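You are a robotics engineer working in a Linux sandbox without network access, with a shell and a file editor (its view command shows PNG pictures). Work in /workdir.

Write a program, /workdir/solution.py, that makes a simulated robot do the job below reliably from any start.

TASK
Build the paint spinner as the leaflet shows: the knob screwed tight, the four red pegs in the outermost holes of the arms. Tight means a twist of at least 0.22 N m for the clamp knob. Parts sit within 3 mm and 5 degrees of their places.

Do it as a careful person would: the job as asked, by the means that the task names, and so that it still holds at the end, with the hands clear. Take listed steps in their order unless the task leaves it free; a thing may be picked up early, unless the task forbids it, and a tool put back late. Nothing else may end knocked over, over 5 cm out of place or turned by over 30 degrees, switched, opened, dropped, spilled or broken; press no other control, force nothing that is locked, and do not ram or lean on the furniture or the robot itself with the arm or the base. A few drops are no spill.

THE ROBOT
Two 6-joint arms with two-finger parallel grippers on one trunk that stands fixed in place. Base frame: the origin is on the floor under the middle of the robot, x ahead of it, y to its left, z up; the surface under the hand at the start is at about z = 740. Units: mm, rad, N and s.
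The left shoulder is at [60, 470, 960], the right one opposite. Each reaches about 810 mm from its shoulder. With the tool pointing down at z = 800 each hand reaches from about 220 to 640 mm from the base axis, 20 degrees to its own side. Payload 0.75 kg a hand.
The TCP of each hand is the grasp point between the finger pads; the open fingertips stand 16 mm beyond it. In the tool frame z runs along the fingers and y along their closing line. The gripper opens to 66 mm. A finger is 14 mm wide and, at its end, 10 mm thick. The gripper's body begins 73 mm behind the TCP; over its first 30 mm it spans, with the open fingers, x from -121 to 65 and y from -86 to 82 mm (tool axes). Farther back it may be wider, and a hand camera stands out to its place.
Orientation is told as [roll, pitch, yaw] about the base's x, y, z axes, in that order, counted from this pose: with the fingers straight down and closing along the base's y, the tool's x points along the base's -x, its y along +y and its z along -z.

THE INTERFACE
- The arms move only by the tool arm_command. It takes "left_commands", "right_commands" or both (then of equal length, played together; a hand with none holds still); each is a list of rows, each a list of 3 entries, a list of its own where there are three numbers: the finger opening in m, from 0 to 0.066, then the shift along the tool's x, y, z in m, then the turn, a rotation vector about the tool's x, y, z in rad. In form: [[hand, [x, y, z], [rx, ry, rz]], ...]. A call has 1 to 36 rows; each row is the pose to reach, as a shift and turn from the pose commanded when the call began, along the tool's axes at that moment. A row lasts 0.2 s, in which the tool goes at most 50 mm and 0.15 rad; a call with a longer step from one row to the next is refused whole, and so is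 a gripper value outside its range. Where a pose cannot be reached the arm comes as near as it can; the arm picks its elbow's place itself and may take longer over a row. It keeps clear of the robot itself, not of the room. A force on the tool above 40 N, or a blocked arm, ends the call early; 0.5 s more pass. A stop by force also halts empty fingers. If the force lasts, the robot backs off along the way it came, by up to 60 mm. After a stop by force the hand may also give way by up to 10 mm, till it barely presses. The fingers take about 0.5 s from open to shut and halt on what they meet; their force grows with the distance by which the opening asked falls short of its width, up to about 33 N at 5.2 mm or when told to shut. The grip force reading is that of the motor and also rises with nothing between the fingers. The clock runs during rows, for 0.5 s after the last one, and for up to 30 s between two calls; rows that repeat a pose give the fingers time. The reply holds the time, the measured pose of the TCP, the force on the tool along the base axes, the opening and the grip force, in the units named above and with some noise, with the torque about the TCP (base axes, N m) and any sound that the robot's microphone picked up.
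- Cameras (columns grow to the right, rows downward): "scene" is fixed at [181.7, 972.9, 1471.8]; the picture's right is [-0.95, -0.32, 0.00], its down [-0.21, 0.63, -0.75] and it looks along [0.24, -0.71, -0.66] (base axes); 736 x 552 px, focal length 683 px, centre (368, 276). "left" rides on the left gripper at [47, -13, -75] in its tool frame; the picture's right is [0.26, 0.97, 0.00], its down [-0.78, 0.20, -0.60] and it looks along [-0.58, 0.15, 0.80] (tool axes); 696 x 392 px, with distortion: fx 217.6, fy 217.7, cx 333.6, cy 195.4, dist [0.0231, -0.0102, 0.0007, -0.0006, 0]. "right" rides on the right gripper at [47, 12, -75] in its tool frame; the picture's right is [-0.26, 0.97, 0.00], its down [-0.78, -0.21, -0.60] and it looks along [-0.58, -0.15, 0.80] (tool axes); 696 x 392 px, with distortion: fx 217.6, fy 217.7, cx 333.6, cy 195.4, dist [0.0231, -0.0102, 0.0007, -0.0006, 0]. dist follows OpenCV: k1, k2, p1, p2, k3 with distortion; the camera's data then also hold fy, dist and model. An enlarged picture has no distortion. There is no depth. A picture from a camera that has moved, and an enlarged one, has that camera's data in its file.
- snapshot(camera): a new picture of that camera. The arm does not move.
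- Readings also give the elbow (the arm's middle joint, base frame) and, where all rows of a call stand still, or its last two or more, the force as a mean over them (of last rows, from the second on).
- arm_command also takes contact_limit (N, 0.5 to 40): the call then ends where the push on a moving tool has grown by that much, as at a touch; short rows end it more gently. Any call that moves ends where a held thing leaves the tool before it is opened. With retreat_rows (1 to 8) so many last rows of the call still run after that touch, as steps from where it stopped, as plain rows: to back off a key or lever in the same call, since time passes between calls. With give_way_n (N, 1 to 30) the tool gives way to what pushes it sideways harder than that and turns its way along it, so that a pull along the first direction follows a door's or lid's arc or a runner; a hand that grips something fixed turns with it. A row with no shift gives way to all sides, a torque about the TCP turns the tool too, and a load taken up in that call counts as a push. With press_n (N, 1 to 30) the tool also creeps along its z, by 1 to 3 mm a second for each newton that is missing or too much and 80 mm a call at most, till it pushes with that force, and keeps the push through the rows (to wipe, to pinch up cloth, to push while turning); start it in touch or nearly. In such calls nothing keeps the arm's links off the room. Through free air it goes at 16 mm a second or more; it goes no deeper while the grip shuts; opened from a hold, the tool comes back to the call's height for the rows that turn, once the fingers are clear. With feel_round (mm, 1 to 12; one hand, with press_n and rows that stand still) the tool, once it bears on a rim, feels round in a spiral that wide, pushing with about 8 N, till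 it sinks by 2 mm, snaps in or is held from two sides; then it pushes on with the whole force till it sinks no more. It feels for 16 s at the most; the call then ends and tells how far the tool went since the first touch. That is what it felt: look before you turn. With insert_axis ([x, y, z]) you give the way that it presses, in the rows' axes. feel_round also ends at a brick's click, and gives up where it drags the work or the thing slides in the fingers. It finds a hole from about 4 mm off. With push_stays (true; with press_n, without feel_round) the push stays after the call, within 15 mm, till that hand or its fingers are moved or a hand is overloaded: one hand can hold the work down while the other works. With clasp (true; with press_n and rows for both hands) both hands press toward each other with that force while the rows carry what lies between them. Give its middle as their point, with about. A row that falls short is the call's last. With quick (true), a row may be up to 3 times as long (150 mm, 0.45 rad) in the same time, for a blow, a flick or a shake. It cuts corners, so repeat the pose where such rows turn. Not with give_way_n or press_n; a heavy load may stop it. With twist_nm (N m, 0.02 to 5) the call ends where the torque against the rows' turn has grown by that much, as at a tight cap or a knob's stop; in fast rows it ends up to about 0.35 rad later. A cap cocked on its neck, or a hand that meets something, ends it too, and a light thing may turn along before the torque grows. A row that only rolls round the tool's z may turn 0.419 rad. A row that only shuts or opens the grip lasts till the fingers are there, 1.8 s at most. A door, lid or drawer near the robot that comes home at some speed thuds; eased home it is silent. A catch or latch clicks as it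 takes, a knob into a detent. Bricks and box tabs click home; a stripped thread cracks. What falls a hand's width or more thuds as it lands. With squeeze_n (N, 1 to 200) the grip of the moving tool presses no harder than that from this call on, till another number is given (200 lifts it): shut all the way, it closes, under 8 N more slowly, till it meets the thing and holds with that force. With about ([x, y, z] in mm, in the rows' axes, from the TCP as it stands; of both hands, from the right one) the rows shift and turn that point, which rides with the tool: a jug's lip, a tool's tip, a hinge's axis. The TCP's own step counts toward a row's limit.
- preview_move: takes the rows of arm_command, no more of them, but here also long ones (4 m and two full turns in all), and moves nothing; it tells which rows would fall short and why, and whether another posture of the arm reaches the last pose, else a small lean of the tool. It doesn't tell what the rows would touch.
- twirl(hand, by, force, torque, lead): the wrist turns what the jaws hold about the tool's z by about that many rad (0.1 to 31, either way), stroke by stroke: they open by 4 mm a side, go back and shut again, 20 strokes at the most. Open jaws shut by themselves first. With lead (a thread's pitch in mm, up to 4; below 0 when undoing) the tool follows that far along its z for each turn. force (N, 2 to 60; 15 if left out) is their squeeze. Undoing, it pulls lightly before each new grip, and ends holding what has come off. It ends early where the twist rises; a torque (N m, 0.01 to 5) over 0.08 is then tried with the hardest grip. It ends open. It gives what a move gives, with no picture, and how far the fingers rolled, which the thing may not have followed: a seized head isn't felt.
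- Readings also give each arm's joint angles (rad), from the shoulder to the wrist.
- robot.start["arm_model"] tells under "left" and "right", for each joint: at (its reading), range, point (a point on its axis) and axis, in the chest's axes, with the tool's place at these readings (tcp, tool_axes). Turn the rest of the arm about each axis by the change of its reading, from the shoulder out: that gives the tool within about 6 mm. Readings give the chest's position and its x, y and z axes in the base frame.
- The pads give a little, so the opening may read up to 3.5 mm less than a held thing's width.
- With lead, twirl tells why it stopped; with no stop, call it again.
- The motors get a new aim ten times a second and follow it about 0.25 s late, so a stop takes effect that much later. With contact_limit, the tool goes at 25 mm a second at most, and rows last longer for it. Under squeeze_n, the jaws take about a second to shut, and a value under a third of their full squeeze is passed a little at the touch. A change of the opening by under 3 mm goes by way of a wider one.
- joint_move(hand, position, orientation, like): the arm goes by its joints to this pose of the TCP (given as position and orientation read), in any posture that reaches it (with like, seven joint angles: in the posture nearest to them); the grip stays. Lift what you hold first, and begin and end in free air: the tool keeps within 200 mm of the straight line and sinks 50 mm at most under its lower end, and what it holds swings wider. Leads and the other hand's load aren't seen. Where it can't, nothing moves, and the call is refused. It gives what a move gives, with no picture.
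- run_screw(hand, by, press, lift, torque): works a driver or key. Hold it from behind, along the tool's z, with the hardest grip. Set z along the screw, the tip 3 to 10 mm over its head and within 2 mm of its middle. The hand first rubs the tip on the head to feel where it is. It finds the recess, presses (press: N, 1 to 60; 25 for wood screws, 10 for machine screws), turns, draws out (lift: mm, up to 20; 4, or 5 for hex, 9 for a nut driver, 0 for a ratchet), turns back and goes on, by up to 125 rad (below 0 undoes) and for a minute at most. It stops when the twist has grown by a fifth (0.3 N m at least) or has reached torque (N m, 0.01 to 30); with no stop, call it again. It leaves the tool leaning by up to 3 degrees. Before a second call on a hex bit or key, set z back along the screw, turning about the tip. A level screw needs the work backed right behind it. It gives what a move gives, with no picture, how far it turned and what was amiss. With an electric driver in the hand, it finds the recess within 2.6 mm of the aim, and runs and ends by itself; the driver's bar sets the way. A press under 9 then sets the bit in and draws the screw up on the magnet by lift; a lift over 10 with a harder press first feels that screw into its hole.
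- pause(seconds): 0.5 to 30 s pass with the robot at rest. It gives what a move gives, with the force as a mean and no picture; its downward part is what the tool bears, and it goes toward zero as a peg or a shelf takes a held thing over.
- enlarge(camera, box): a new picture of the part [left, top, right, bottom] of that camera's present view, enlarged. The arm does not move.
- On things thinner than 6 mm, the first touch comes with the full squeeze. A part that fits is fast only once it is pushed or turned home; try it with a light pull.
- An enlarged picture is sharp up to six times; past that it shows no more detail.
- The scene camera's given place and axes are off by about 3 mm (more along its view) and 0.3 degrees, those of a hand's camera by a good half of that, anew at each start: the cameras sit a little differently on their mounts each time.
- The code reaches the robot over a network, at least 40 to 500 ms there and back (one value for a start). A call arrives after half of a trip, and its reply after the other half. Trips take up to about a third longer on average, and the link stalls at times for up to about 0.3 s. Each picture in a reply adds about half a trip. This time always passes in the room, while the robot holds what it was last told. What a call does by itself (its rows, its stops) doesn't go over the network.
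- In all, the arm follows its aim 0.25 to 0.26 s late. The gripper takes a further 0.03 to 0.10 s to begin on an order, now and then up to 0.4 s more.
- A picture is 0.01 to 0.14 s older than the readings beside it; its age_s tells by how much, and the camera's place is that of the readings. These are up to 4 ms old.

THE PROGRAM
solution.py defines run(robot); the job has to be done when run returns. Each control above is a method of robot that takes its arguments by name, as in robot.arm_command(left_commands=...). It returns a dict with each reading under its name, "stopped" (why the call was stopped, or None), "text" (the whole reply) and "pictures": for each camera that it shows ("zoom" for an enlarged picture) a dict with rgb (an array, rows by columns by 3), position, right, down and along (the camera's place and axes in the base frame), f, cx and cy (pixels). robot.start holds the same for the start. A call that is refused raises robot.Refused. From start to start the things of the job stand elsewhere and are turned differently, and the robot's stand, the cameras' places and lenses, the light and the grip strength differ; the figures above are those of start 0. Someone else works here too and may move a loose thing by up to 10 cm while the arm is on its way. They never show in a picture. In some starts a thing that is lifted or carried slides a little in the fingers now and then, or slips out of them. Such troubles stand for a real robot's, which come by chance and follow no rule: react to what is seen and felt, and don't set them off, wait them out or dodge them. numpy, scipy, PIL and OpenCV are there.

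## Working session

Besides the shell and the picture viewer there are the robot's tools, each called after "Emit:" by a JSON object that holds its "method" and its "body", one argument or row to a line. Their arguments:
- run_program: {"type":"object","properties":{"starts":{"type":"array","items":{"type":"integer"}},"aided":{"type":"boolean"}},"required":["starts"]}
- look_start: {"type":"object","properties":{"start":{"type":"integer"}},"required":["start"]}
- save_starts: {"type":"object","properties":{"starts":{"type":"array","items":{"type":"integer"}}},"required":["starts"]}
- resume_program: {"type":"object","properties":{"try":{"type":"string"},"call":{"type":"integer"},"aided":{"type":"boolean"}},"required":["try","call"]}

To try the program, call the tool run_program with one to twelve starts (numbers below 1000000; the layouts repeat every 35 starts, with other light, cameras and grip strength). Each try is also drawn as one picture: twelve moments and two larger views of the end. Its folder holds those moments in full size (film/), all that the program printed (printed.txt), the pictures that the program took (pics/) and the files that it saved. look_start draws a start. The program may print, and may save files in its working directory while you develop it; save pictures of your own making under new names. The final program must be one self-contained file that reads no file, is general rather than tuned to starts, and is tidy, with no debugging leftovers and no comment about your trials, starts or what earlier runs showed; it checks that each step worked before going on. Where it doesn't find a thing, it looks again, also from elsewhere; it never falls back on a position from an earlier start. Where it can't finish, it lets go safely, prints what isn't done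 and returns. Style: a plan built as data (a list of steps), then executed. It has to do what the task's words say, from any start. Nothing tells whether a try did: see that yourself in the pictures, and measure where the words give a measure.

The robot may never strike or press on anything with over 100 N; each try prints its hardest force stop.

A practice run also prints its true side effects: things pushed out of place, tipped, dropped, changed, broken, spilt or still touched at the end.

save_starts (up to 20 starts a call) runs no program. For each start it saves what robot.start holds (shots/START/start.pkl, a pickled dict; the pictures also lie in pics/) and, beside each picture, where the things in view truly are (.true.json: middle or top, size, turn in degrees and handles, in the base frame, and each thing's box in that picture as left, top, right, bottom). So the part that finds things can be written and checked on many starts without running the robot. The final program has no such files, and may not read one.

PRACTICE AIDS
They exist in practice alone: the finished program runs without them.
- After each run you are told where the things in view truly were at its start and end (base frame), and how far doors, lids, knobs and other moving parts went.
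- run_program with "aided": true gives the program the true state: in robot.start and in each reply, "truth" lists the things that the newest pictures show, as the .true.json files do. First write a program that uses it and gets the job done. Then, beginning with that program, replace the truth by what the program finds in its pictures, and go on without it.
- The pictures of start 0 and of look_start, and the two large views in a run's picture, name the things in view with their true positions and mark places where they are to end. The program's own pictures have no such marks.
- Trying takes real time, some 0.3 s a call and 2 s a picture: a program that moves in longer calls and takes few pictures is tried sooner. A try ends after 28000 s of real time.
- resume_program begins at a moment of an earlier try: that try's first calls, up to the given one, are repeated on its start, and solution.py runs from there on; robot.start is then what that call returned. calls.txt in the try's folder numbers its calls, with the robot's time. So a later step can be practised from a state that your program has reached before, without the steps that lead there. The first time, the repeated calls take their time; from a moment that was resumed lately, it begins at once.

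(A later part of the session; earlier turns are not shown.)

```bash
cd /workdir && cat src/g_fit.py src/i_search.py src/j_planner.py
```

```text
# ---------------------------------------------------------------- fitting a shape to pictures

def outline(view, shape, T, others, spacing=4.0):
    """The edge points of a shape that a view can show (its own axes), their pixels and their normals there."""
    scale = view.scale(T[:3, 3])
    points, along = shape.edges(apply(inv(T), view.eye), max(0.6, spacing / scale))
    places = apply(T, points)
    seen = view.shows(places, max(2.0, 0.7 * scale))
    for other, at in [*others, *view.screens]:
        seen &= ~other.hides(apply(inv(at), places), apply(inv(at), view.eye), 0.5)
    pixels = view.project(places[seen])
    step = view.project(places[seen] + 0.1 * along[seen] @ T[:3, :3].T) - pixels
    return points[seen], pixels, step[:, ::-1] * (1, -1) / (np.linalg.norm(step, axis=1, keepdims=True) + 1e-9)


def shrunk(view, factor):
    """The picture, smoothed and made smaller by a whole factor."""
    image = view.rgb[:view.size[1] // factor * factor, :view.size[0] // factor * factor].astype(np.float32)
    return cv2.GaussianBlur(cv2.resize(image, None, fx=1 / factor, fy=1 / factor, interpolation=cv2.INTER_AREA), (0, 0), 0.7)


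def sweep(views, shape, T, reach, turn, pivot, others):
    """The turn about the pivot's z, up to turn, and the level shift, up to reach, that fit the pictures best."""
    scales = [view.scale(T[:3, 3]) for view in views]
    pitch = max(1.0, 1.3 / max(scales), reach / 22)
    shifts = np.array(list(itertools.product(steps(-reach, reach, pitch), repeat=2)))
    factors = [max(1, int(scale * pitch / 1.5)) for scale in scales]
    grains = [cv2.GaussianBlur(grain(shrunk(v, k)), (0, 0), 1.0) for v, k in zip(views, factors)]
    best = (-np.inf, T, np.zeros(3))
    for yaw in steps(-turn, turn, 1.5 * pitch / shape.radius):
        turned, score, count = T @ pivot @ pose(rot_z(yaw)) @ inv(pivot), np.zeros(len(shifts)), 0
        for view, factor, field in zip(views, factors, grains):
            points, pixels, normals = outline(view, shape, turned, others, 3.0 * factor)
            if len(points):
                moves = np.array([view.project(apply(turned, points) + d) - pixels for d in np.eye(3)[:2]])
                found = sample(field, (pixels + np.tensordot(shifts, moves, 1) + 0.5) / factor - 0.5)
                score += found[..., 0] @ (normals[:, 0] ** 2 - normals[:, 1] ** 2) + found[..., 1] @ (2 * normals.prod(1))
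                count += len(points)
        score = score / (count + 10) - 0.02 * (shifts ** 2).sum(1) / reach ** 2
        if score.max() > best[0]:
            best = (score.max(), turned, np.r_[shifts[score.argmax()], 0])
    return best[1:]


def edge_offsets(image, pixels, normals, window):
    """How far along each normal the likeliest edge lies, and whether there is one."""
    along = np.arange(-window - 1, window + 1.01, 0.5)
    lines = pixels[:, None] + along[None, :, None] * normals[:, None]
    profile = sum(sample(image, lines + k * normals[:, None, ::-1] * (1, -1)) for k in (-1, 0, 1)) / 3
    slope = np.linalg.norm(profile[:, 2:] - profile[:, :-2], axis=2)
    before, here, after = slope[:, :-2], slope[:, 1:-1], slope[:, 2:]
    merit = (here >= before) * (here > after) * (here > 3.5) * np.minimum(here, 25) ** 0.7
    merit = merit * np.exp(-0.5 * (along[2:-2] / (0.6 * window)) ** 2)
    pick = np.arange(len(pixels)), merit.argmax(1)
    bend = np.minimum(before[pick] - 2 * here[pick] + after[pick], -1e-6)
    return along[2:-2][pick[1]] + 0.25 * (before[pick] - after[pick]) / bend, merit.max(1) > 0


def fit(views, shape, guess, spread, others=(), reach=4.0, turn=0.0, pivot=np.eye(4)):
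    """Fits a shape's edges to the views; gives its pose and the share of the edges that were found.

    spread tells how far the guess may be off, along and about the axes of pivot, a pose on the shape.
    All views but the last may be shifted a little as a whole, as a camera's place is not known exactly.
    """
    start, shift = sweep(views, shape, guess, reach, turn, pivot, others)
    T = shifted(start, shift)
    scales = [view.scale(T[:3, 3]) for view in views]
    play = [0.3 * scale + 0.002 * view.focal[0] for view, scale in zip(views[:-1], scales)] + [0.01]
    stiffness = 1 / np.r_[spread, np.repeat(play, 2)] ** 2
    slips, support = np.zeros((len(views), 2)), 0.0
    for window in (2.5, 1.8, 1.2, 0.8, 0.6, 0.6):
        off = inv(start @ pivot) @ T @ pivot
        H, g = np.diag(stiffness), -stiffness * np.r_[off[:3, 3], rotvec(off), slips.ravel()]
        near = []
        for k, (view, scale) in enumerate(zip(views, scales)):
            factor = max(1, int(window * scale / 4))
            points, pixels, normals = outline(view, shape, T, others)
            if len(points) < 6:
                continue
            width = max(window * scale / factor, 1.2 + window / 2)
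            miss, found = edge_offsets(shrunk(view, factor), (pixels + slips[k] + 0.5) / factor - 0.5, normals, width)
            miss = miss * factor
            J = np.zeros((len(points), len(g)))
            for j, x in enumerate(0.01 * np.eye(6)):
                J[:, j] = ((view.project(apply(nudged(T @ pivot, x) @ inv(pivot), points)) - pixels) * normals).sum(1) / 0.01
            J[:, 6 + 2 * k:8 + 2 * k] = normals
            weight = found / (1 + (miss / (0.4 * width * factor)) ** 2) / max(0.4, 0.15 * scale) ** 2 * min(1, 40 / len(points))
            H, g = H + J.T @ (weight[:, None] * J), g + J.T @ (weight * miss)
            near.append(found & (abs(miss) < max(0.8, 0.35 * scale)))
        if sum(map(len, near)) < 15:
            return guess, 0.0
        x = np.linalg.solve(H, g)
        T, slips, support = nudged(T @ pivot, x) @ inv(pivot), slips + x[6:].reshape(-1, 2), np.concatenate(near).mean()
    return T, support


# ---------------------------------------------------------------- finding things

CELL = 1.5
BENCH = (215, -520, 760, 800)


def top_view(views, area, z, colour):
    """The views merged on a level grid: its points, their likeness to a colour, and the grain."""
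    xs, ys = np.arange(area[0], area[2], CELL), np.arange(area[1], area[3], CELL)
    grid = np.dstack(np.broadcast_arrays(xs[:, None], ys, z)).astype(np.float32)
    total = np.zeros(grid.shape[:2] + (4,), np.float32)
    for view in views:
        window = np.s_[:, slice(*np.searchsorted(ys, view.eye[1] + np.array([-450, 450])))]
        if grid[window].shape[1] > 3:
            distance = view.distance(grid[window])
            weight = view.shows(grid[window], 3) * (distance < 550) * (300 / distance) ** 3
            flat = sample(view.rgb, view.project(grid[window])).astype(np.float32)
            layers = np.dstack([likeness(flat, view.brightness, colour), grain(flat), np.ones_like(weight)])
            total[window] += weight[..., None] * layers
    merged = total[..., :3] / (total[..., 3:] + 0.05)
    return grid, merged[..., 0], cv2.GaussianBlur(merged[..., 1:], (0, 0), 0.8)


def candidates(views, name, area, count, floor=BOARD_Z, lying=False):
    """The likeliest poses of a thing that stands or lies on a floor, by its colour and its outline from above."""
    shape, kind = SHAPES[name], KINDS[name]
    rest, level = (on_its_side(name), shape.radius) if lying else (np.eye(4), kind.level)
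    yaws = np.arange(0, kind.period, 0.085) if kind.period > 2 and name != "board" else [0.0]
    yaws = np.arange(24) * np.pi / 12 if lying else yaws
    grid, alike, field = top_view(views, area, floor + level, kind.colour)
    half = int(np.hypot(*apply(rest, shape.skin)[:, :2].T).max() / CELL) + 6
    span = CELL * np.arange(-half, half + 1)
    cut = np.stack(np.broadcast_arrays(span[:, None], span, level), -1).reshape(-1, 3)
    scores = []
    for yaw in yaws:
        distance = shape.distance(apply(inv(pose(rot_z(yaw)) @ rest), cut)).reshape(len(span), -1)
        body, around = 1.0 * (distance < 0), 1.0 * (abs(distance - 5) < 3)
        edge = grain(cv2.GaussianBlur(100 * body.astype(np.float32), (0, 0), 0.6)[..., None].repeat(3, 2), 30)
        kernels = [body / body.sum() - around / around.sum(), *np.moveaxis(edge / np.linalg.norm(edge, axis=2).sum(), 2, 0)]
        scores.append(sum(cv2.filter2D(np.ascontiguousarray(layer), -1, np.float32(kernel), borderType=cv2.BORDER_CONSTANT)
                          for layer, kernel in zip((alike, field[..., 0], field[..., 1]), kernels)))
    best, found = np.max(scores, axis=0), []
    for _ in range(count):
        cell = np.unravel_index(best.argmax(), best.shape)
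        found.append((best[cell], upright(*grid[cell][:2], floor, yaws[np.argmax([s[cell] for s in scores])]) @ rest))
        best[np.linalg.norm(grid - grid[cell], axis=2) < np.clip(2 * shape.radius, 24, 50)] = -1
    return found


def slanting_bars(views, name, area):
    """Poses of a bar that lies at any slant, from the space that has its colour in all views that show it."""
    axes = steps(area[0], area[2], 5), steps(area[1], area[3], 5), steps(TABLE_Z, 885, 5)
    grid = np.stack(np.meshgrid(*axes), -1).reshape(-1, len(axes[2]), 3).astype(np.float32)
    votes = 0
    for view in views:
        alike = sample(likeness(view.rgb, view.brightness, KINDS[name].colour), view.project(grid)) > 0.2
        votes = votes + view.shows(grid) * np.where(alike, 1, -9)
    points = grid[votes >= 2].astype(float)
    if len(points) < 60:
        return []
    pairs = np.random.default_rng(0).choice(points, (300, 2))
    body = max((points[np.linalg.norm(np.cross(points - a, unit(b - a)), axis=1) < 14] for a, b in pairs if norm(b - a) > 30),
               key=len, default=points)
    middle = body.mean(0)
    along = np.linalg.svd(body - middle, full_matrices=False)[2][0]
    R = rot_z(heading(along)) @ rot_y(-np.arcsin(along[2]))
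    low, high = np.percentile((body - middle) @ along, (1, 99))
    return [pose(R, middle + x * along - z * R[:, 2]) @ pose(rot((roll, 0, 0)))
            for x in ((low + high) / 2, low + 103, high - 103) for z in (6, 1) for roll in (0, -0.35, 0.35)]


def tipped(T):
    """A pose, and the same tipped over a little to each side."""
    return [T] + [shifted(T, 4 * UP) @ pose(rot(0.42 * rot_z(k * np.pi / 4)[:, 0])) for k in range(8)]


# ---------------------------------------------------------------- choosing grips and places

# How far the fingers may lean from a part's axis: for fine work, for a far part, to stand up
# a fallen one, and to carry it as it lies.
LEANS = (-0.3, -0.15, 0.0, 0.15, 0.3, 0.45, 0.58, 0.68, 0.76)
FAR_LEANS = LEANS + (0.86, 0.96)
RIGHTING = (-0.76, 0.86, 0.96)
CROSSWISE = tuple(way * (np.pi / 2 + lean) for way in (-1, 1) for lean in (-0.3, 0.0, 0.3))
MOVE_COST = 1.5
HANDOVER = np.array([400.0, -35.0])


@dataclasses.dataclass(frozen=True)
class Grip:
    """Which arm holds a part, where along it, and how far the fingers lean about their closing line."""
    arm: Arm
    name: str
    along: float
    lean: float

    def on_part(self, roll=0.0):
        """The tool's pose in the part's axes."""
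        hold = HOLDS[self.name]
        height = max(hold.height, 2 + 3.5 * np.cos(self.lean) + 5.4 * abs(np.sin(self.lean)) + 18 * abs(roll))
        return upright(self.along, hold.across, height) @ pose(rot((roll, 0, 0))) @ tool_pose((0, 0, 0), 0, self.lean) @ pose(p=-PAD)

    @property
    def opening(self):
        return min(HOLDS[self.name].width + 18, WIDE_OPEN)

    @property
    def crosswise(self):
        return self.lean in CROSSWISE

    @property
    def slant(self):
        """How far the fingers are from plumb when the part is set down."""
        return abs(abs(self.lean) - self.crosswise * np.pi / 2)

    @property
    def cost(self):
        return (self.slant / 0.65) ** 2 + max(0.0, abs(self.along) - 30) / 35 + 6 * self.crosswise


@dataclasses.dataclass
class Reach:
    """A way to have a hand on a part that stands at T, with the loose things that are in its way."""
    cost: float = np.inf
    grip: Grip = None
    T: np.ndarray = None
    tool: np.ndarray = None
    blockers: tuple = ()


def any_grip(name, arms, leans=FAR_LEANS):
    """The grips on a part, and what each costs."""
    leans = sorted({*leans, *(-lean for lean in leans if symmetry(name))})
    grips = [Grip(arm, name, along, lean) for arm in arms for along in HOLDS[name].along for lean in leans]
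    return {grip: grip.cost for grip in grips}


def symmetry(name):
    """The turn after which a part can be gripped in the same way; 0 if any will do."""
    return np.pi if len(HOLDS[name].along) > 1 else 0.0


def hand_points(arm, tool, opening):
    return apply(tool, hand_shape(arm.sign, round(opening)).skin)


def crowding(points, things):
    """The cost of being at these points among the things, and the loose ones that would have to go."""
    if points[:, 2].min() < TABLE_Z + 0.5:
        return np.inf, ()
    cost, blockers = 0.0, ()
    for thing in things:
        room = thing.gap(points)
        if thing.name == "board":
            cost += np.inf if room < -1 else 0.0
        elif room < 2.5:
            cost, blockers = cost + (2 * MOVE_COST if thing.loose else np.inf), blockers + (thing,)
        else:
            cost += max(0.0, 1 - room / 14) ** 2
    return cost, blockers


def cheapest(T, offers, things, picking=False, way=None):
    """The cheapest way to have a hand on a part at T, and to draw it along a way if there is one;
    offers gives the grips and what each costs otherwise."""
    ways, shifts = [], [np.zeros(3)] if way is None else np.outer(steps(0, 1, 0.25), way)
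    for grip, cost in offers.items():
        period = symmetry(grip.name)
        for roll in (0.0, -0.12, 0.12, -0.24, 0.24) if period and picking else (0.0,):
            on_part = grip.on_part(roll)
            for yaw in np.arange(0, 2 * np.pi - 0.01, period or np.pi / 12):
                tool = T @ pose(rot_z(yaw)) @ on_part
                strain = max(grip.arm.strain(shifted(tool, shift)) for shift in shifts)
                ways.append(Reach(cost + 10 * abs(roll) + strain, grip, T, tool))
    best = Reach()
    for reach in sorted(ways, key=lambda reach: reach.cost):
        if reach.cost >= best.cost:
            break
        points = hand_points(reach.grip.arm, reach.tool, reach.grip.opening)
        swept = [points + shift for shift in shifts] + [points[::3] + height * UP for height in (25, 50)]
        cost, reach.blockers = crowding(np.vstack(swept), things)
        reach.cost += cost
        best = min(best, reach, key=lambda reach: reach.cost)
    return best


def seatings(name, goals, arms, things):
    """For each grip that can hold a part steadily at one of its goals, the best way to do so."""
    found = {}
    for grip in any_grip(name, arms, LEANS):
        best = min((cheapest(goal, {grip: 1.7 * grip.cost}, things) for goal in goals), key=lambda way: way.cost)
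        if best.cost < 4:
            found[grip] = best
    return found


def free_spots(thing, board, clouds, lying):
    """Poses in which a part can stand or lie on the board, clear of the clouds of points, and the room round each."""
    period = symmetry(thing.name)
    yaws = np.arange(6) * np.pi / 3 if lying else np.arange(0, period, np.pi / 12) if period else [0]
    grid = itertools.product(steps(-165, 165, 22), steps(-435, 435, 22), yaws)
    spots = np.array([board.T @ upright(x, y, 0, yaw) for x, y, yaw in grid])
    half = 60 if lying else thing.shape.skin[:, 1].max()
    spine = np.outer(steps(-95, 95, 20) if period else [0.0], (1, 0, 0))
    points = np.einsum("nab,kb->nka", spots[:, :3, :3], spine) + spots[:, None, :3, 3]
    room = np.min([plan_gap(points, cloud).min(1) for cloud in clouds], axis=0) - half
    middle = points[:, abs(spine[:, 0]) < 55]
    good = (room > 12) & (plan_gap(middle, board.skin).max(1) < -min(half + 12, 45))
    return spots[good] @ (on_its_side(thing.name) if lying else np.eye(4)), room[good]


def stretch(grip, places):
    """Roughly what it costs to reach as far as these places with a grip."""
    beyond = np.linalg.norm(places - SHOULDER[grip.arm.side][:2], axis=1) - 200 * np.sin(grip.slant) - 560
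    return (np.maximum(0, beyond) / 25) ** 2


def stopover(thing, onward, arms, things, coming=(), keep_out=(), shun=None, held=None):
    """The cheapest way to pick a part up and stand it where one of the onward grips can take it,
    also when the coming things are there.  A fallen part may first have to be laid elsewhere."""
    board = next(other for other in things if other.name == "board")
    clouds = [other.skin for other in [*things, *coming] if other is not board] + [*keep_out]
    leans = RIGHTING + CROSSWISE if thing.lying else FAR_LEANS
    picks = [Reach(0.0, held)] if held else [cheapest(thing.T, any_grip(thing.name, [arm], leans), things, True) for arm in arms]
    best = (np.inf, Reach(), Reach())
    for pick in filter(lambda pick: pick.grip, picks):
        spots, room = free_spots(thing, board, clouds, pick.grip.crosswise)
        offers = any_grip(thing.name, arms, RIGHTING) if pick.grip.crosswise else onward
        xy = spots[:, :2, 3]
        guess = np.maximum(0, 1 - room / 50) + np.linalg.norm(xy - thing.at[:2], axis=1) / 600
        if shun is not None:
            guess += 1.5 * np.maximum(0, 1 - np.linalg.norm(xy - shun, axis=1) / 200)
        later = np.min([cost + stretch(grip, xy) for grip, cost in offers.items()], axis=0)
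        bound, tried = pick.cost + guess + later + stretch(pick.grip, xy), 0
        for k in np.argsort(bound):
            if bound[k] > best[0] - 0.15 or tried > (12 if best[0] < np.inf else 60):
                break
            put = cheapest(spots[k], {pick.grip: 0.0}, things)
            if put.grip and not put.blockers:
                tried += 1
                cost = pick.cost + guess[k] + put.cost + cheapest(spots[k], offers, [*things, *coming]).cost
                best = min(best, (cost, pick, put), key=lambda option: option[0])
    return best


def choose_site(foot, builder, things):
    """Where the foot should stand for the work, and the loose things in the way of getting it there."""
    board = next(other for other in things if other.name == "board")
    grid = [(x, y, 0) for x in steps(-110, 110, 15) for y in steps(-380, 380, 15)]
    sites = np.vstack([foot.at, apply(board.T, grid)])
    slide = np.linalg.norm(sites - foot.at, axis=1)
    near, far = (np.linalg.norm(sites[:, :2] - SHOULDER[arm.side][:2], axis=1) for arm in (builder, builder.partner))
    cost = (0.8 * (slide > 0) + slide / 400 + (np.maximum(0, near - 520) / 45) ** 2 + (np.maximum(0, far - 770) / 28) ** 2
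            + (np.maximum(0, 240 - np.linalg.norm(sites[:, :2] - HANDOVER * (1, builder.sign), axis=1)) / 45) ** 2)
    track = foot.at + np.linspace(0, 1, 12)[:, None, None] * (sites - foot.at)
    in_way = {}
    for thing in things:
        if thing is not board:
            in_way[thing] = (plan_gap(track, thing.skin).min(0) < 76) & (slide > 0)
            if thing.name != "bowl":
                in_way[thing] |= plan_gap(sites, thing.skin) < (150 if thing.loose else 140)
            cost += np.where(in_way[thing], 0.6 * MOVE_COST if thing.loose else np.inf, 0)
    best = cost.argmin()
    return upright(*sites[best][:2], foot.at[2]), [thing for thing in in_way if in_way[thing][best]]
```

```bash
cd /workdir && cat src/k_bench.py
```

```text
# ---------------------------------------------------------------- looking and moving about

CONTENTS = ("board", "holder", "foot", "bowl", "blue arm", "orange arm", "hub", "knob", "bearing") + 4 * ("peg",)
ROTOR = ("hub", "blue arm", "orange arm", "knob", "peg")
LEAFLET_ON_BOARD = pose(rot_y(-0.941), (200, -3, -6))
# Tool poses (x, y, z, yaw, lean) from which the bench is first pictured.
SURVEY = {
    "left": [(300, 560, 1000, 0, 0.15), (420, 520, 1000, 0, 0.5), (400, 250, 980, -0.2, 0.5), (280, 250, 1000, 0.5, 0.1),
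             (300, 60, 960, -0.9, 0.1), (430, 90, 960, -0.5, 0.45), (400, 200, 940, -1.7, 0), (520, 260, 940, -2.6, -0.3)],
    "right": [(290, -350, 1000, 0, 0.15), (430, -330, 1000, -0.2, 0.5), (480, -250, 950, -1.0, 0.1),
              (290, -170, 1000, -0.3, 0.15), (430, -90, 960, 0.4, 0.5), (300, -60, 960, 0.9, 0.1), (420, -220, 940, 1.7, 0),
              (580, -230, 930, 2.7, -0.4)],
}
SEEN = 0.45
ASKEW = (3, 3, 3, 0.1, 0.1, 0.1)


class Bench:
    """The two arms, what is known of the things before them, and the part in hand."""

    def __init__(self, robot):
        self.robot = robot
        self.arms = left, right = Arm(robot, "left"), Arm(robot, "right")
        left.partner, right.partner = right, left
        self.things = []
        self.held = self.grip = self.in_hand = None

    def named(self, name):
        return next(thing for thing in self.things if thing.name == name)

    def but(self, *these):
        return [thing for thing in self.things if thing not in these]

    def travel(self, arm, goal, alone=True, sag=0.0):
        """Takes a hand up, over the things and down to goal; the other one first gets out of its way."""
        if alone:
            self.park(arm.partner)
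        load, speed = hand_shape(arm.sign, round(arm.width)).skin[::3], 35.0
        laden = self.held and self.grip.arm is arm
        if laden:
            load, speed = np.vstack([load, apply(self.in_hand, self.held.shape.skin)]), 15.0
        start, leaflet = arm.T, [thing for thing in self.things if thing.name == "leaflet"]
        swept = np.vstack([apply(T, load[::5]) for T in [start] + arm.line(start, goal, 45)])
        top = BODY_EDGE[1] + 15 if swept[:, 0].min() < BODY_EDGE[0] + 40 else BOARD_Z + 45
        top = max([top] + [thing.skin[:, 2].max() for thing in self.but(self.held, *leaflet)
                           if plan_gap(swept, thing.skin).min() < 40])
        drop = max(T[2, 3] - apply(T, load)[:, 2].min() for T in [start] + arm.line(start, goal, 45))
        up, over = (shifted(T, max(0.0, top + 18 + sag + drop - T[2, 3]) * UP) for T in (start, goal))
        for back in (0, 50, 100, 150):
            stops = [start, up] + [shifted(T, (-back, 0, 0)) for T in (up, over) if back] + [over, goal]
            legs = [arm.line(a, b, speed) for a, b in zip(stops, stops[1:])]
            if all(thing.gap(apply(T, load)) > 6 for thing in leaflet for leg in legs[1:-1] for T in leg[:-1]):
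                break
        arm.follow(sum(legs, []))
        if not laden:
            arm.resync()

    def park(self, arm):
        rest = tool_pose((260, arm.sign * 520, 1030))
        if norm(arm.T[:3, 3] - rest[:3, 3]) > 40:
            self.travel(arm, rest, alone=False)

    def snapshot(self, arm):
        return View(self.robot.snapshot(camera=arm.side)["pictures"][arm.side], arm)

    def closeup(self, arm, centres, radius):
        """An enlarged picture of the surroundings of some points."""
        lens = self.robot.start["pictures"][arm.side]
        size = np.array(lens["rgb"].shape[1::-1])
        local = apply(inv(arm.T @ arm.mount), centres).reshape(-1, 3)
        pixels, span = local[:, :2] / local[:, 2:] * lens["f"] + (lens["cx"], lens["cy"]), radius / local[:, 2:] * lens["f"]
        low, high = np.clip((pixels - span).min(0), 0, size), np.clip((pixels + span).max(0), 0, size)
        half = size / 2 * np.clip(((high - low) / size).max(), 1 / 6, 1)
        middle = np.clip((low + high) / 2, half, size - half)
        box = [int(x) for x in np.r_[middle - half, middle + half]]
        return View(self.robot.enlarge(camera=arm.side, box=box)["pictures"]["zoom"], arm)

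    def screens(self, thing):
        """The things that may hide some of this one."""
        return [(other.shape, other.T) for other in self.but(self.held) if other.name not in ("board", "leaflet", thing.name)
                and norm(other.at - thing.at) < other.shape.size + thing.shape.size + 120]

    def stances(self, thing):
        """How a thing may stand at its place, on the board, on the table or across the edge: poses and spreads."""
        T = upright(*thing.at[:2], BOARD_Z, heading(thing.T[:3, 0]))
        flat, found = (6, 6, 1.5, 0.008, 0.008, 0.15), []
        if thing.name == "board":
            return [(T, flat)]
        board = self.named("board")
        local = apply(inv(board.T), T[:3, 3])
        beyond = abs(local[:2]) - board.shape.skin[:, :2].max(0)
        out, past = board.T[:3, beyond.argmax()] * np.sign(local[beyond.argmax()]), beyond.max()
        extent = (thing.shape.skin[thing.shape.skin[:, 2] < 2] @ T[:3, :3].T @ out).max()
        if past < 4:
            found.append((T, flat))
        if -4 < past < extent + 2 and extent > 10:
            edge = pose(p=T[:3, 3] - past * out)
            tilt = np.arcsin((BOARD_Z - TABLE_Z) / (max(past, 0) + extent))
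            found.append((edge @ pose(rot(tilt * np.cross(UP, out))) @ inv(edge) @ T, (6, 6, 2.5, 0.06, 0.06, 0.15)))
        if past > min(extent - 4, 15):
            found.append((shifted(T, (TABLE_Z - BOARD_Z) * UP), flat))
        return found

    def fit_resting(self, thing, views, reach):
        """Fits a thing that rests near where it is thought to be; gives its pose and the support for it."""
        if not thing.on_bench:
            level = inv(thing.T) @ pose(p=thing.skin.mean(0))
            return fit(views, thing.shape, thing.T, ASKEW, self.screens(thing), reach, 0.15 * thing.lying, level)
        period = KINDS[thing.name].period
        turn = 0.0 if not period else period / 2 if period < 2 else min(0.07, reach / thing.shape.radius)
        return max((fit(views, thing.shape, T, spread, self.screens(thing), reach, turn) for T, spread in self.stances(thing)),
                   key=lambda found: found[1])

    def search(self, thing, views, guesses):
        """Of the guesses, the one that fits best and is no other thing: its merit and its pose."""
        best = (0.0, guesses[0][1])
        for score, T in sorted(guesses, key=lambda guess: -guess[0]):
            trial = Thing(thing.name, T)
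            near = [view for view in views if view.shows(apply(T, [(0, 0, KINDS[thing.name].level)]), 5)[0]]
            near = sorted(views if thing.shape.size > 200 else near, key=lambda view: -norm(view.eye - trial.at))
            if near and score > best[0]:
                trial.T, support = self.fit_resting(trial, near if thing.shape.size > 200 else near[-4:], 6)
                body = np.vstack([trial.skin, trial.skin.mean(0)])
                if all(other.gap(body) > -3 for other in self.but(thing) if other.name not in ("board", "leaflet")):
                    best = max(best, (score * support, trial.T), key=lambda found: found[0])
        return best

    def lookout(self, point, before, arms):
        """Pictures a point from close by and above, from another side than the views before."""
        options = []
        for arm, yaw, lean in itertools.product(arms, np.arange(12) * np.pi / 6, (-0.55, -0.3, 0.0, 0.3, 0.5)):
            T = tool_pose((0, 0, 0), yaw, lean)
            T = shifted(T, point - apply(T, (-20, 0, 180)))
            T[2, 3] = max(T[2, 3], 915)
            eye = apply(T, arm.mount[:3, 3])
            same = sum(np.exp(-norm(eye - view.eye) / 70) for view in before)
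            options.append((0.3 * arm.strain(T) + (angle(eye - point, UP) / 0.6) ** 2 + 3 * same, arm, T))
        for cost, arm, T in sorted(options, key=lambda option: option[0]):
            if cost < np.inf and crowding(hand_points(arm, T, WIDE_OPEN), self.things)[0] < 0.1:
                self.travel(arm, T)
                arm.fingers(WIDE_OPEN)
                return [self.snapshot(arm)]
        return []

    def guesses(self, thing, views, point):
        """How a part may have come to rest round a point: on the bench or in the bowl, upright or not."""
        reach = 130 + thing.shape.radius
        area = (*(point[:2] - reach), *(point[:2] + reach))
        floors = [BOARD_Z] + [bowl.at[2] + 3 for bowl in self.but(thing) if bowl.name == "bowl" and not bowl.loose]
        found = [guess for floor in floors for guess in candidates(views, thing.name, area, 5, floor)]
        if thing.name in ROLLERS:
            found += [guess for floor in floors + [TABLE_Z] for guess in candidates(views, thing.name, area, 3, floor, True)]
        return found + [(0.8, T) for T in slanting_bars(views, thing.name, area)] if symmetry(thing.name) else found

    def find(self, thing):
        """Looks for a thing at its last place and round it, from several sides, and then all over the bench."""
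        grid = [np.array([x, y, BOARD_Z]) for x in (320, 470, 620) for y in steps(-400, 680, 180)]
        last, views = np.r_[thing.at[:2], min(thing.at[2], 830)], []
        thing.lost = True
        for point in 4 * [last] + sorted(grid, key=lambda point: norm(point - last)):
            views = views[-3:] + self.lookout(point, views, self.arms)
            merit, T = 0.0, thing.T
            if point is last and not thing.on_bench and len(views) > 1:
                T, merit = max((self.fit_resting(Thing(thing.name, T), views, 8) for T in tipped(thing.T)), key=lambda f: f[1])
            if merit < 0.6:
                merit, T = self.search(thing, views, self.guesses(thing, views, point))
            if merit > SEEN:
                thing.T, thing.lost = T, False
                return
        raise Trouble(f"the {thing.name} is nowhere to be seen")

    def survey(self):
        """Pictures the bench, calibrates the hands and finds everything."""
        views = []
        for arm in self.arms:
            self.park(arm)
        for shift in (0, 35, -35):
            for arm in self.arms:
                for x, y, z, yaw, lean in SURVEY[arm.side]:
                    arm.move(tool_pose((x - abs(shift), y + shift, z), yaw + shift / 150, lean), 35)
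                    views.append(self.snapshot(arm))
                self.park(arm)
            if calibrate(self.arms, views):
                break
        else:
            raise Trouble("the hands' pictures do not agree")
        self.things, missing = [], []
        guesses = {name: candidates(views, name, BENCH, CONTENTS.count(name) + 3) for name in set(CONTENTS)}
        for name in CONTENTS:
            thing = Thing(name, np.eye(4), loose=name in HOLDS)
            merit, thing.T = self.search(thing, views, guesses[name])
            (self.things if merit > SEEN or name == "board" else missing).append(thing)
        leaflet = Thing("leaflet", self.named("board").T @ LEAFLET_ON_BOARD)
        T, support = fit(views, leaflet.shape, leaflet.T, (2, 12, 8, 0.02, 0.01, 0.02), reach=16)
        self.things.append(Thing("leaflet", T) if support > SEEN else leaflet)
        for thing in missing:
            self.find(thing)
            self.things.append(thing)
```

```bash
cd /workdir && cat src/l_hands.py
```

```text
# ---------------------------------------------------------------- taking and setting parts

STEADY = (4, 4, 1.5, 0.01, 0.01, 0.05)
IN_FINGERS = (2, 1, 1.5, 0.006, 0.04, 0.006)
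BY_THE_RIM = (2, 0.3, 2, 0.02, 0.03, 0.02)
ON_ITS_SEAT = (0.5, 0.5, 4, 0.02, 0.02, 0.1)
IN_ITS_HOLE = (1, 1, 0.7, 0.02, 0.02, 0.1)
TIPPING = (0.5, 0.5, 0.5, 0.1, 0.1, 0.1)
BEARING_UNDER_ARMS = pose(p=(0, 0, -28))
# Ways in which a part may have moved in the fingers: a swivel and a slide toward the tips.
SLIPS = [(0, 0), (0, 4), (0, -4), (0.2, 0), (-0.2, 0), (0, 8), (0, -8), (0.45, 0), (-0.45, 0)]


def first_of(measured, assumed):
    return assumed if measured is None else measured


def sits(T, target):
    """Whether a part at T is in its place, as far as pictures tell."""
    off = inv(target) @ T
    return norm(off[:2, 3]) < 2.5 and abs(off[2, 3]) < 2.8 and angle(off[:3, 2], UP) < 0.08


def fresh_spot(misses, sight):
    """Where to try next, from the measured place of a seat; that is least sure along the line of sight."""
    grid, sight = np.array(list(itertools.product(steps(-4, 4, 0.25), repeat=2))), unit(sight[:2])

    def nearness(spots, to):
        return np.exp(-0.5 * ((spots - to) ** 2).sum(-1) / 0.8 ** 2)

    along, across = grid @ sight, grid @ (sight[::-1] * (1, -1))
    chance = np.exp(-0.5 * ((along / 1.6) ** 2 + (across / 0.9) ** 2))
    for miss in misses:
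        chance *= 1 - 0.9 * nearness(grid, miss)
    return grid[(nearness(grid[:, None], grid) @ chance).argmax()]


class Hands(Bench):
    """Takes one part at a time, keeps track of it in the fingers and sets it down."""

    def review(self, arm, near):
        """Checks that the loose things round a point are still there; tells which have moved."""
        view, moved = self.snapshot(arm), []
        if self.held:
            view.screens = [(self.held.shape, view.tool @ self.in_hand)]
        for thing in self.but(self.held):
            if thing.loose and norm(thing.at - near) < 150 + thing.shape.radius:
                shown, whole = (len(outline(v, thing.shape, thing.T, others)[0])
                                for v, others in ((view, self.screens(thing)), (view.unmasked(), ())))
                if shown > 0.5 * whole and fit([view], thing.shape, thing.T, STEADY, self.screens(thing), 5)[1] < 0.4:
                    reach = 120 + thing.shape.radius
                    area = (*(thing.at[:2] - reach), *(thing.at[:2] + reach))
                    merit, T = self.search(thing, [view], candidates([view], thing.name, area, 4))
                    if merit > SEEN and norm(T[:3, 3] - thing.at) > 6:
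                        thing.T, moved = T, moved + [thing]
        return moved

    def take(self, thing, reach):
        """Looks at a part from close by and grips it."""
        arm, grip, tool = reach.grip.arm, reach.grip, reach.tool
        on_part = inv(reach.T) @ tool
        self.travel(arm, shifted(tool, 75 * UP))
        arm.fingers(grip.opening, squeeze_n=200)
        if self.review(arm, thing.at):
            raise Trouble("something has been moved")
        views = []
        for height in (45, 20):
            arm.move(shifted(tool, height * UP), 15)
            views.append(self.picture(arm, thing, apply(tool, PAD)))
            T, support = self.fit_resting(thing, views, 8)
            if support < SEEN:
                thing.lost = True
                raise Trouble(f"the {thing.name} is not where it was")
            thing.T = T
            tool = turned_like(T, on_part, tool, symmetry(thing.name))
        tool[2, 3] += max(0.0, min(self.floor(thing) - thing.at[2], 3))
        for tolerance in (3, 4, 6):
            arm.settle(shifted(tool, 6 * UP), 1.0, 4)
            arm.move(tool, 3, free=False)
            if arm.T[2, 3] - tool[2, 3] < -0.5 or norm(arm.T[:2, 3] - tool[:2, 3]) > 1.5:
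                arm.move(tool, 3, free=False)
            arm.relax()
            if norm(arm.T[:3, 3] - tool[:3, 3]) < tolerance:
                break
        else:
            raise Trouble(f"the fingers do not get round the {thing.name}")
        width = arm.fingers(0)
        self.held, self.grip, thing.loose = thing, grip, True
        self.in_hand = inv(turned_like(thing.T, grip.on_part(), tool, symmetry(thing.name))) @ thing.T
        if not self.gripping():
            self.let_go()
            thing.lost = True
            raise Trouble(f"the fingers closed to {width:.0f} mm on the {thing.name}")

    def floor(self, thing):
        """The height of the board or the table, whichever is nearer to a thing's bottom."""
        return min(BOARD_Z, TABLE_Z, key=lambda z: abs(z - thing.at[2]))

    def gripping(self):
        width = HOLDS[self.held.name].width
        return max(width - 4.5, 1.2) < self.grip.arm.width < width + 3

    def lift(self, height=20):
        arm = self.grip.arm
        arm.move(shifted(arm.T, height * UP), 5, free=False)
        self.check_grip()

    def bring(self, goal):
        self.travel(self.grip.arm, goal)
        self.check_grip()

    def check_grip(self):
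        if not self.gripping():
            raise Trouble(f"the {self.held.name} has slipped")

    def picture(self, arm, thing, point):
        """A closeup of a small thing, or of a big one round a point."""
        if thing.shape.radius < 30:
            return self.closeup(arm, thing.skin.mean(0), thing.shape.size / 2 + 22)
        return self.closeup(arm, point, 130 if thing.name == "bowl" else 70)

    def measure_held(self, view):
        """Finds how the held part sits in the fingers; it may have slid or swivelled between the pads."""
        thing, best = self.held, (None, 0.0)
        shape, spread, reach, turn = (SHAPES["collar"], BY_THE_RIM, 2, 0.15) if thing.name == "bowl" else (
            thing.shape, IN_FINGERS, 4, 0.0)
        for swivel, slide in SLIPS:
            in_hand = pose(rot_y(swivel), PAD + (0, 0, slide)) @ pose(p=-PAD) @ self.in_hand
            thing.T = view.tool @ in_hand
            T, support = fit([view], shape, thing.T, spread, self.screens(thing), reach, turn, inv(in_hand) @ pose(p=PAD))
            best = (T, support) if support > best[1] + 0.05 else best
            if best[1] > 0.68:
                break
        if best[1] < SEEN or not self.gripping():
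            raise Trouble(f"the {thing.name} is not seen in the fingers")
        thing.T, self.in_hand = best[0], inv(view.tool) @ best[0]
        view.screens = [(thing.shape, thing.T)]

    def lower(self, tool, free, push):
        """Lowers the hand in short steps to a pose and a little beyond, or till it bears on something.
        Above the height free nothing is in the way."""
        arm = self.grip.arm
        for height in steps(-push, arm.T[2, 3] - tool[2, 3], 3.0)[-2::-1]:
            arm.move(shifted(tool, height * UP), 3, free=height > free)
            if arm.T[2, 3] - tool[2, 3] - height > 2.5 and height < free:
                break

    def let_go(self):
        arm, thing = self.grip.arm, self.held
        thing.T, self.held = arm.T @ self.in_hand, None
        arm.relax()
        arm.fingers(self.grip.opening)
        arm.move(shifted(arm.T, 45 * UP), 8, free=False)

    def stand(self, reach):
        """Stands the held part on the board."""
        arm, thing = self.grip.arm, self.held
        self.bring(shifted(reach.tool, 50 * UP))
        if self.review(arm, reach.T[:3, 3]):
            raise Trouble("something has been moved")
        arm.move(shifted(reach.tool, 15 * UP), 10)
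        self.measure_held(self.held_picture())
        tool = turned_like(reach.T, inv(self.in_hand), reach.tool, symmetry(thing.name))
        arm.settle(shifted(tool, 6 * UP), 1.5, 2)
        self.lower(tool, 3, 3)
        self.let_go()
        self.check_resting(thing, self.picture(arm, thing, apply(tool, PAD)))

    def check_resting(self, thing, view):
        """Measures where a thing that was let go has come to rest."""
        T, support = self.fit_resting(thing, [view], 10)
        if support > SEEN:
            thing.T = T
        else:
            self.find(thing)

    def locate(self, seat, views, reach=5.0, turn=0.06):
        """Measures a seat by the part that carries it; gives its pose, or None if it is not seen.
        The spinner as a whole is taken to have shifted and turned as that part has."""
        parent, pivot = self.named(seat.on), pose(p=seat.at)
        spins = parent.name in ROTOR
        spread = (4, 4, 1.2, 0.012, 0.012, 0.1) if spins else (4, 4, 0.7, 0.003, 0.003, 0.1)
        shape, screens = SHAPES[seat.sight or seat.on], self.screens(parent)
        T, support = fit(views, shape, parent.T, spread, screens, reach, turn * spins)
        if support < 0.85 and len(views) > 1:
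            alone = fit(views[-1:], shape, parent.T, spread, screens, 6, turn * spins)
            T, support = alone if alone[1] > support + 0.1 else (T, support)
        if support < SEEN:
            return None
        axis, moved = pose(p=parent.at), np.r_[T[:2, 3] - parent.at[:2], 0]
        spin = axis @ pose(rot_z(rotvec(inv(parent.T) @ T)[2])) @ inv(axis)
        for thing in self.things:
            if thing.name in HOLDS and not thing.loose:
                thing.T = shifted(spin @ thing.T if thing.name in ROTOR else thing.T, moved)
        return T @ pivot

    def line_up(self, seat, tool, turn):
        """Brings the held part over its seat and measures both; gives the seat's pose and the tool's for it."""
        arm, thing = self.grip.arm, self.held
        over, views, target = (seat.depth + 13) * UP, [], self.place_of(seat)
        if thing.name == "bowl":
            self.bring(shifted(tool, over + 20 * UP))
        else:
            aside = [(cost, shifted(tool, over) @ pose(p=(-15, y * arm.sign, -30))) for cost, y in ((3, 0), (0, 38), (1, -38))]
            self.bring(min(aside, key=lambda option: option[0] + arm.strain(option[1]))[1])
            views = [self.closeup(arm, target[:3, 3], 20 if seat.sight else 45)]
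            views[0].screens = [(thing.shape, arm.T @ self.in_hand)]
            target = self.locate(seat, views, 7, 0.8 if seat.on == "hub" else 0.15)
            if target is None:
                target = self.locate(seat, views, 7, 0.8)
            if target is None:
                raise Trouble(f"the {seat.on} is not seen")
        self.measure_held(self.held_picture())
        tool = turned_like(target @ turn, inv(self.in_hand), tool, symmetry(thing.name))
        arm.move(shifted(tool, over + 20 * UP), 12)
        for _ in range(3):
            arm.settle(shifted(tool, over), 1.5, 2, 6)
            view = self.held_picture()
            self.measure_held(view)
            target = first_of(self.locate(seat, views + [view], 2 if views else 6), target)
            before, tool = tool, turned_like(target @ turn, inv(self.in_hand), tool, symmetry(thing.name))
            if norm(tool[:3, 3] - before[:3, 3]) < 5:
                break
        return target, tool

    def work_in(self, seat, target, tool, misses):
        """Lowers the held part on its seat, and tells whether it sits.  Where it bears short of it, it is lifted a
        little and tried close by: at a fresh spot if it has missed, round about if it has entered and catches."""
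        arm, caught = self.grip.arm, None
        for peck in range(9):
            if caught is None:
                aim = shifted(tool, np.r_[fresh_spot(misses, target[:3, 3] - apply(tool, arm.mount[:3, 3])), 0])
                arm.settle(shifted(aim, (seat.depth + 3) * UP), 0.6, 4, 4)
            else:
                aim = shifted(tool, caught * (1, 1, 0) + 1.8 * rot_z(2.4 * peck)[:, 0])
                arm.move(shifted(aim, (caught[2] + 2.5) * UP), 3, free=False)
            self.lower(aim, seat.depth + 1, 3)
            off = arm.T[:3, 3] - tool[:3, 3]
            if off[2] < 2.8:
                misses.append(off[:2])
                break
            if off[2] > seat.depth - 3.5:
                misses.append(off[:2])
                caught = None
            elif caught is None or off[2] < caught[2] - 2:
                caught = off
        view = self.held_picture()
        self.measure_held(view)
        return sits(self.held.T, self.recheck(seat, view, target))

    def ease_in(self, seat, target, tool, misses):
        """Lowers the held peg into its hole by sight, and tells whether it is in.  It must not bear on the
        arm: the rotor tips at a touch, and in falling back it throws out the other pegs."""
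        arm, peg, bar = self.grip.arm, self.held, self.named(seat.on)
        at_rest, outward = target @ inv(pose(p=seat.at)), unit(target[:3, :3] @ seat.at)
        spot = fresh_spot(misses, target[:3, 3] - apply(tool, arm.mount[:3, 3]))
        arm.fingers(0, squeeze_n=3)
        arm.settle(shifted(tool, np.r_[spot, seat.depth + 3]), 0.8, 3, 4)
        for slack in np.linspace(1.2, 2.2, 16):
            view = self.held_picture()
            peg.T = view.tool @ self.in_hand
            clear = peg.at[2] - apply(at_rest, seat.at)[2] > seat.depth + 1.5
            if clear:
                self.measure_held(view)
            view.screens = [(peg.shape, peg.T)]
            T, support = fit([view], bar.shape, at_rest, TIPPING, self.screens(bar), 4, 0.0, BEARING_UNDER_ARMS)
            at_rest = T if clear else at_rest
            off, dip = peg.at - apply(T, seat.at), (apply(at_rest, seat.at) - apply(T, seat.at))[2]
            if support < SEEN or dip > slack and off[2] > seat.depth - 2.5:
                misses.append(off[:2])
                break
            if off[2] > seat.depth:
                step = np.r_[spot - off[:2], -2.5 * (norm(spot - off[:2]) < slack)]
            elif abs(dip) > slack:
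                step = np.clip(dip, -2, 2) * (UP - 0.7 * outward)
            elif off[2] > 2.8:
                step = -min(2.8, off[2] - 1.5) * UP
            else:
                return True
            arm.move(shifted(arm.T, step), 1.5)
        arm.move(shifted(arm.T, (seat.depth + 6 + dip - off[2]) * UP), 1.5, free=False)
        arm.fingers(0, squeeze_n=200)
        return False

    def seat(self, seat, reach):
        """Lines the held part up over its seat by sight, lowers it on and lets go."""
        arm, thing, tool, misses = self.grip.arm, self.held, reach.tool, []
        turn = pose((inv(self.named(seat.on).T) @ reach.T)[:3, :3])
        for _ in range(4):
            target, tool = self.line_up(seat, tool, turn)
            if (self.ease_in if thing.name == "peg" else self.work_in)(seat, target, tool, misses):
                break
            self.lift(max(0.0, tool[2, 3] + seat.depth + 10 - arm.T[2, 3]))
        else:
            raise Trouble(f"the {thing.name} does not go on")
        self.let_go()
        self.check_seated(arm, thing, seat, target)

    def recheck(self, seat, view, target):
        """A seat's pose now; those on the rotor give way at a touch."""
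        return first_of(self.locate(seat, [view], 3), target) if seat.on in ROTOR else target

    def held_picture(self):
        arm, thing = self.grip.arm, self.held
        return self.closeup(arm, apply(arm.T @ self.in_hand, 10 * UP), 50 if thing.shape.radius > 30 else 36)

    def seen_on(self, seat, thing, view, target):
        """Whether a view shows a part on its seat; if so, it counts as a part of the spinner from now on."""
        spread = {"bowl": STEADY, "peg": IN_ITS_HOLE}.get(thing.name, ON_ITS_SEAT)
        guess = turned_like(target, np.eye(4), thing.T, 0.0)
        T, support = fit([view], thing.shape, guess, spread, self.screens(thing), 2, 0.8 if thing.name == "hub" else 0.0)
        if support < SEEN or not sits(T, target) or thing.name == "peg" and (support < 0.52 or view.has_colour("peg", T) < 0.3):
            return False
        thing.T, thing.loose, thing.lost = turned_like(self.place_of(seat), np.eye(4), T, 0.0), False, False
        return True

    def place_of(self, seat):
        return self.named(seat.on).T @ pose(p=seat.at)

    def check_seated(self, arm, thing, seat, target):
        """Looks whether a part that was let go sits in its place."""
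        view = self.closeup(arm, target[:3, 3] + 10 * UP, 130 if thing.name == "bowl" else 50)
        if not self.seen_on(seat, thing, view, self.recheck(seat, view, target)):
            thing.lost = thing.loose
            raise Trouble(f"the {thing.name} is not in its place")
```

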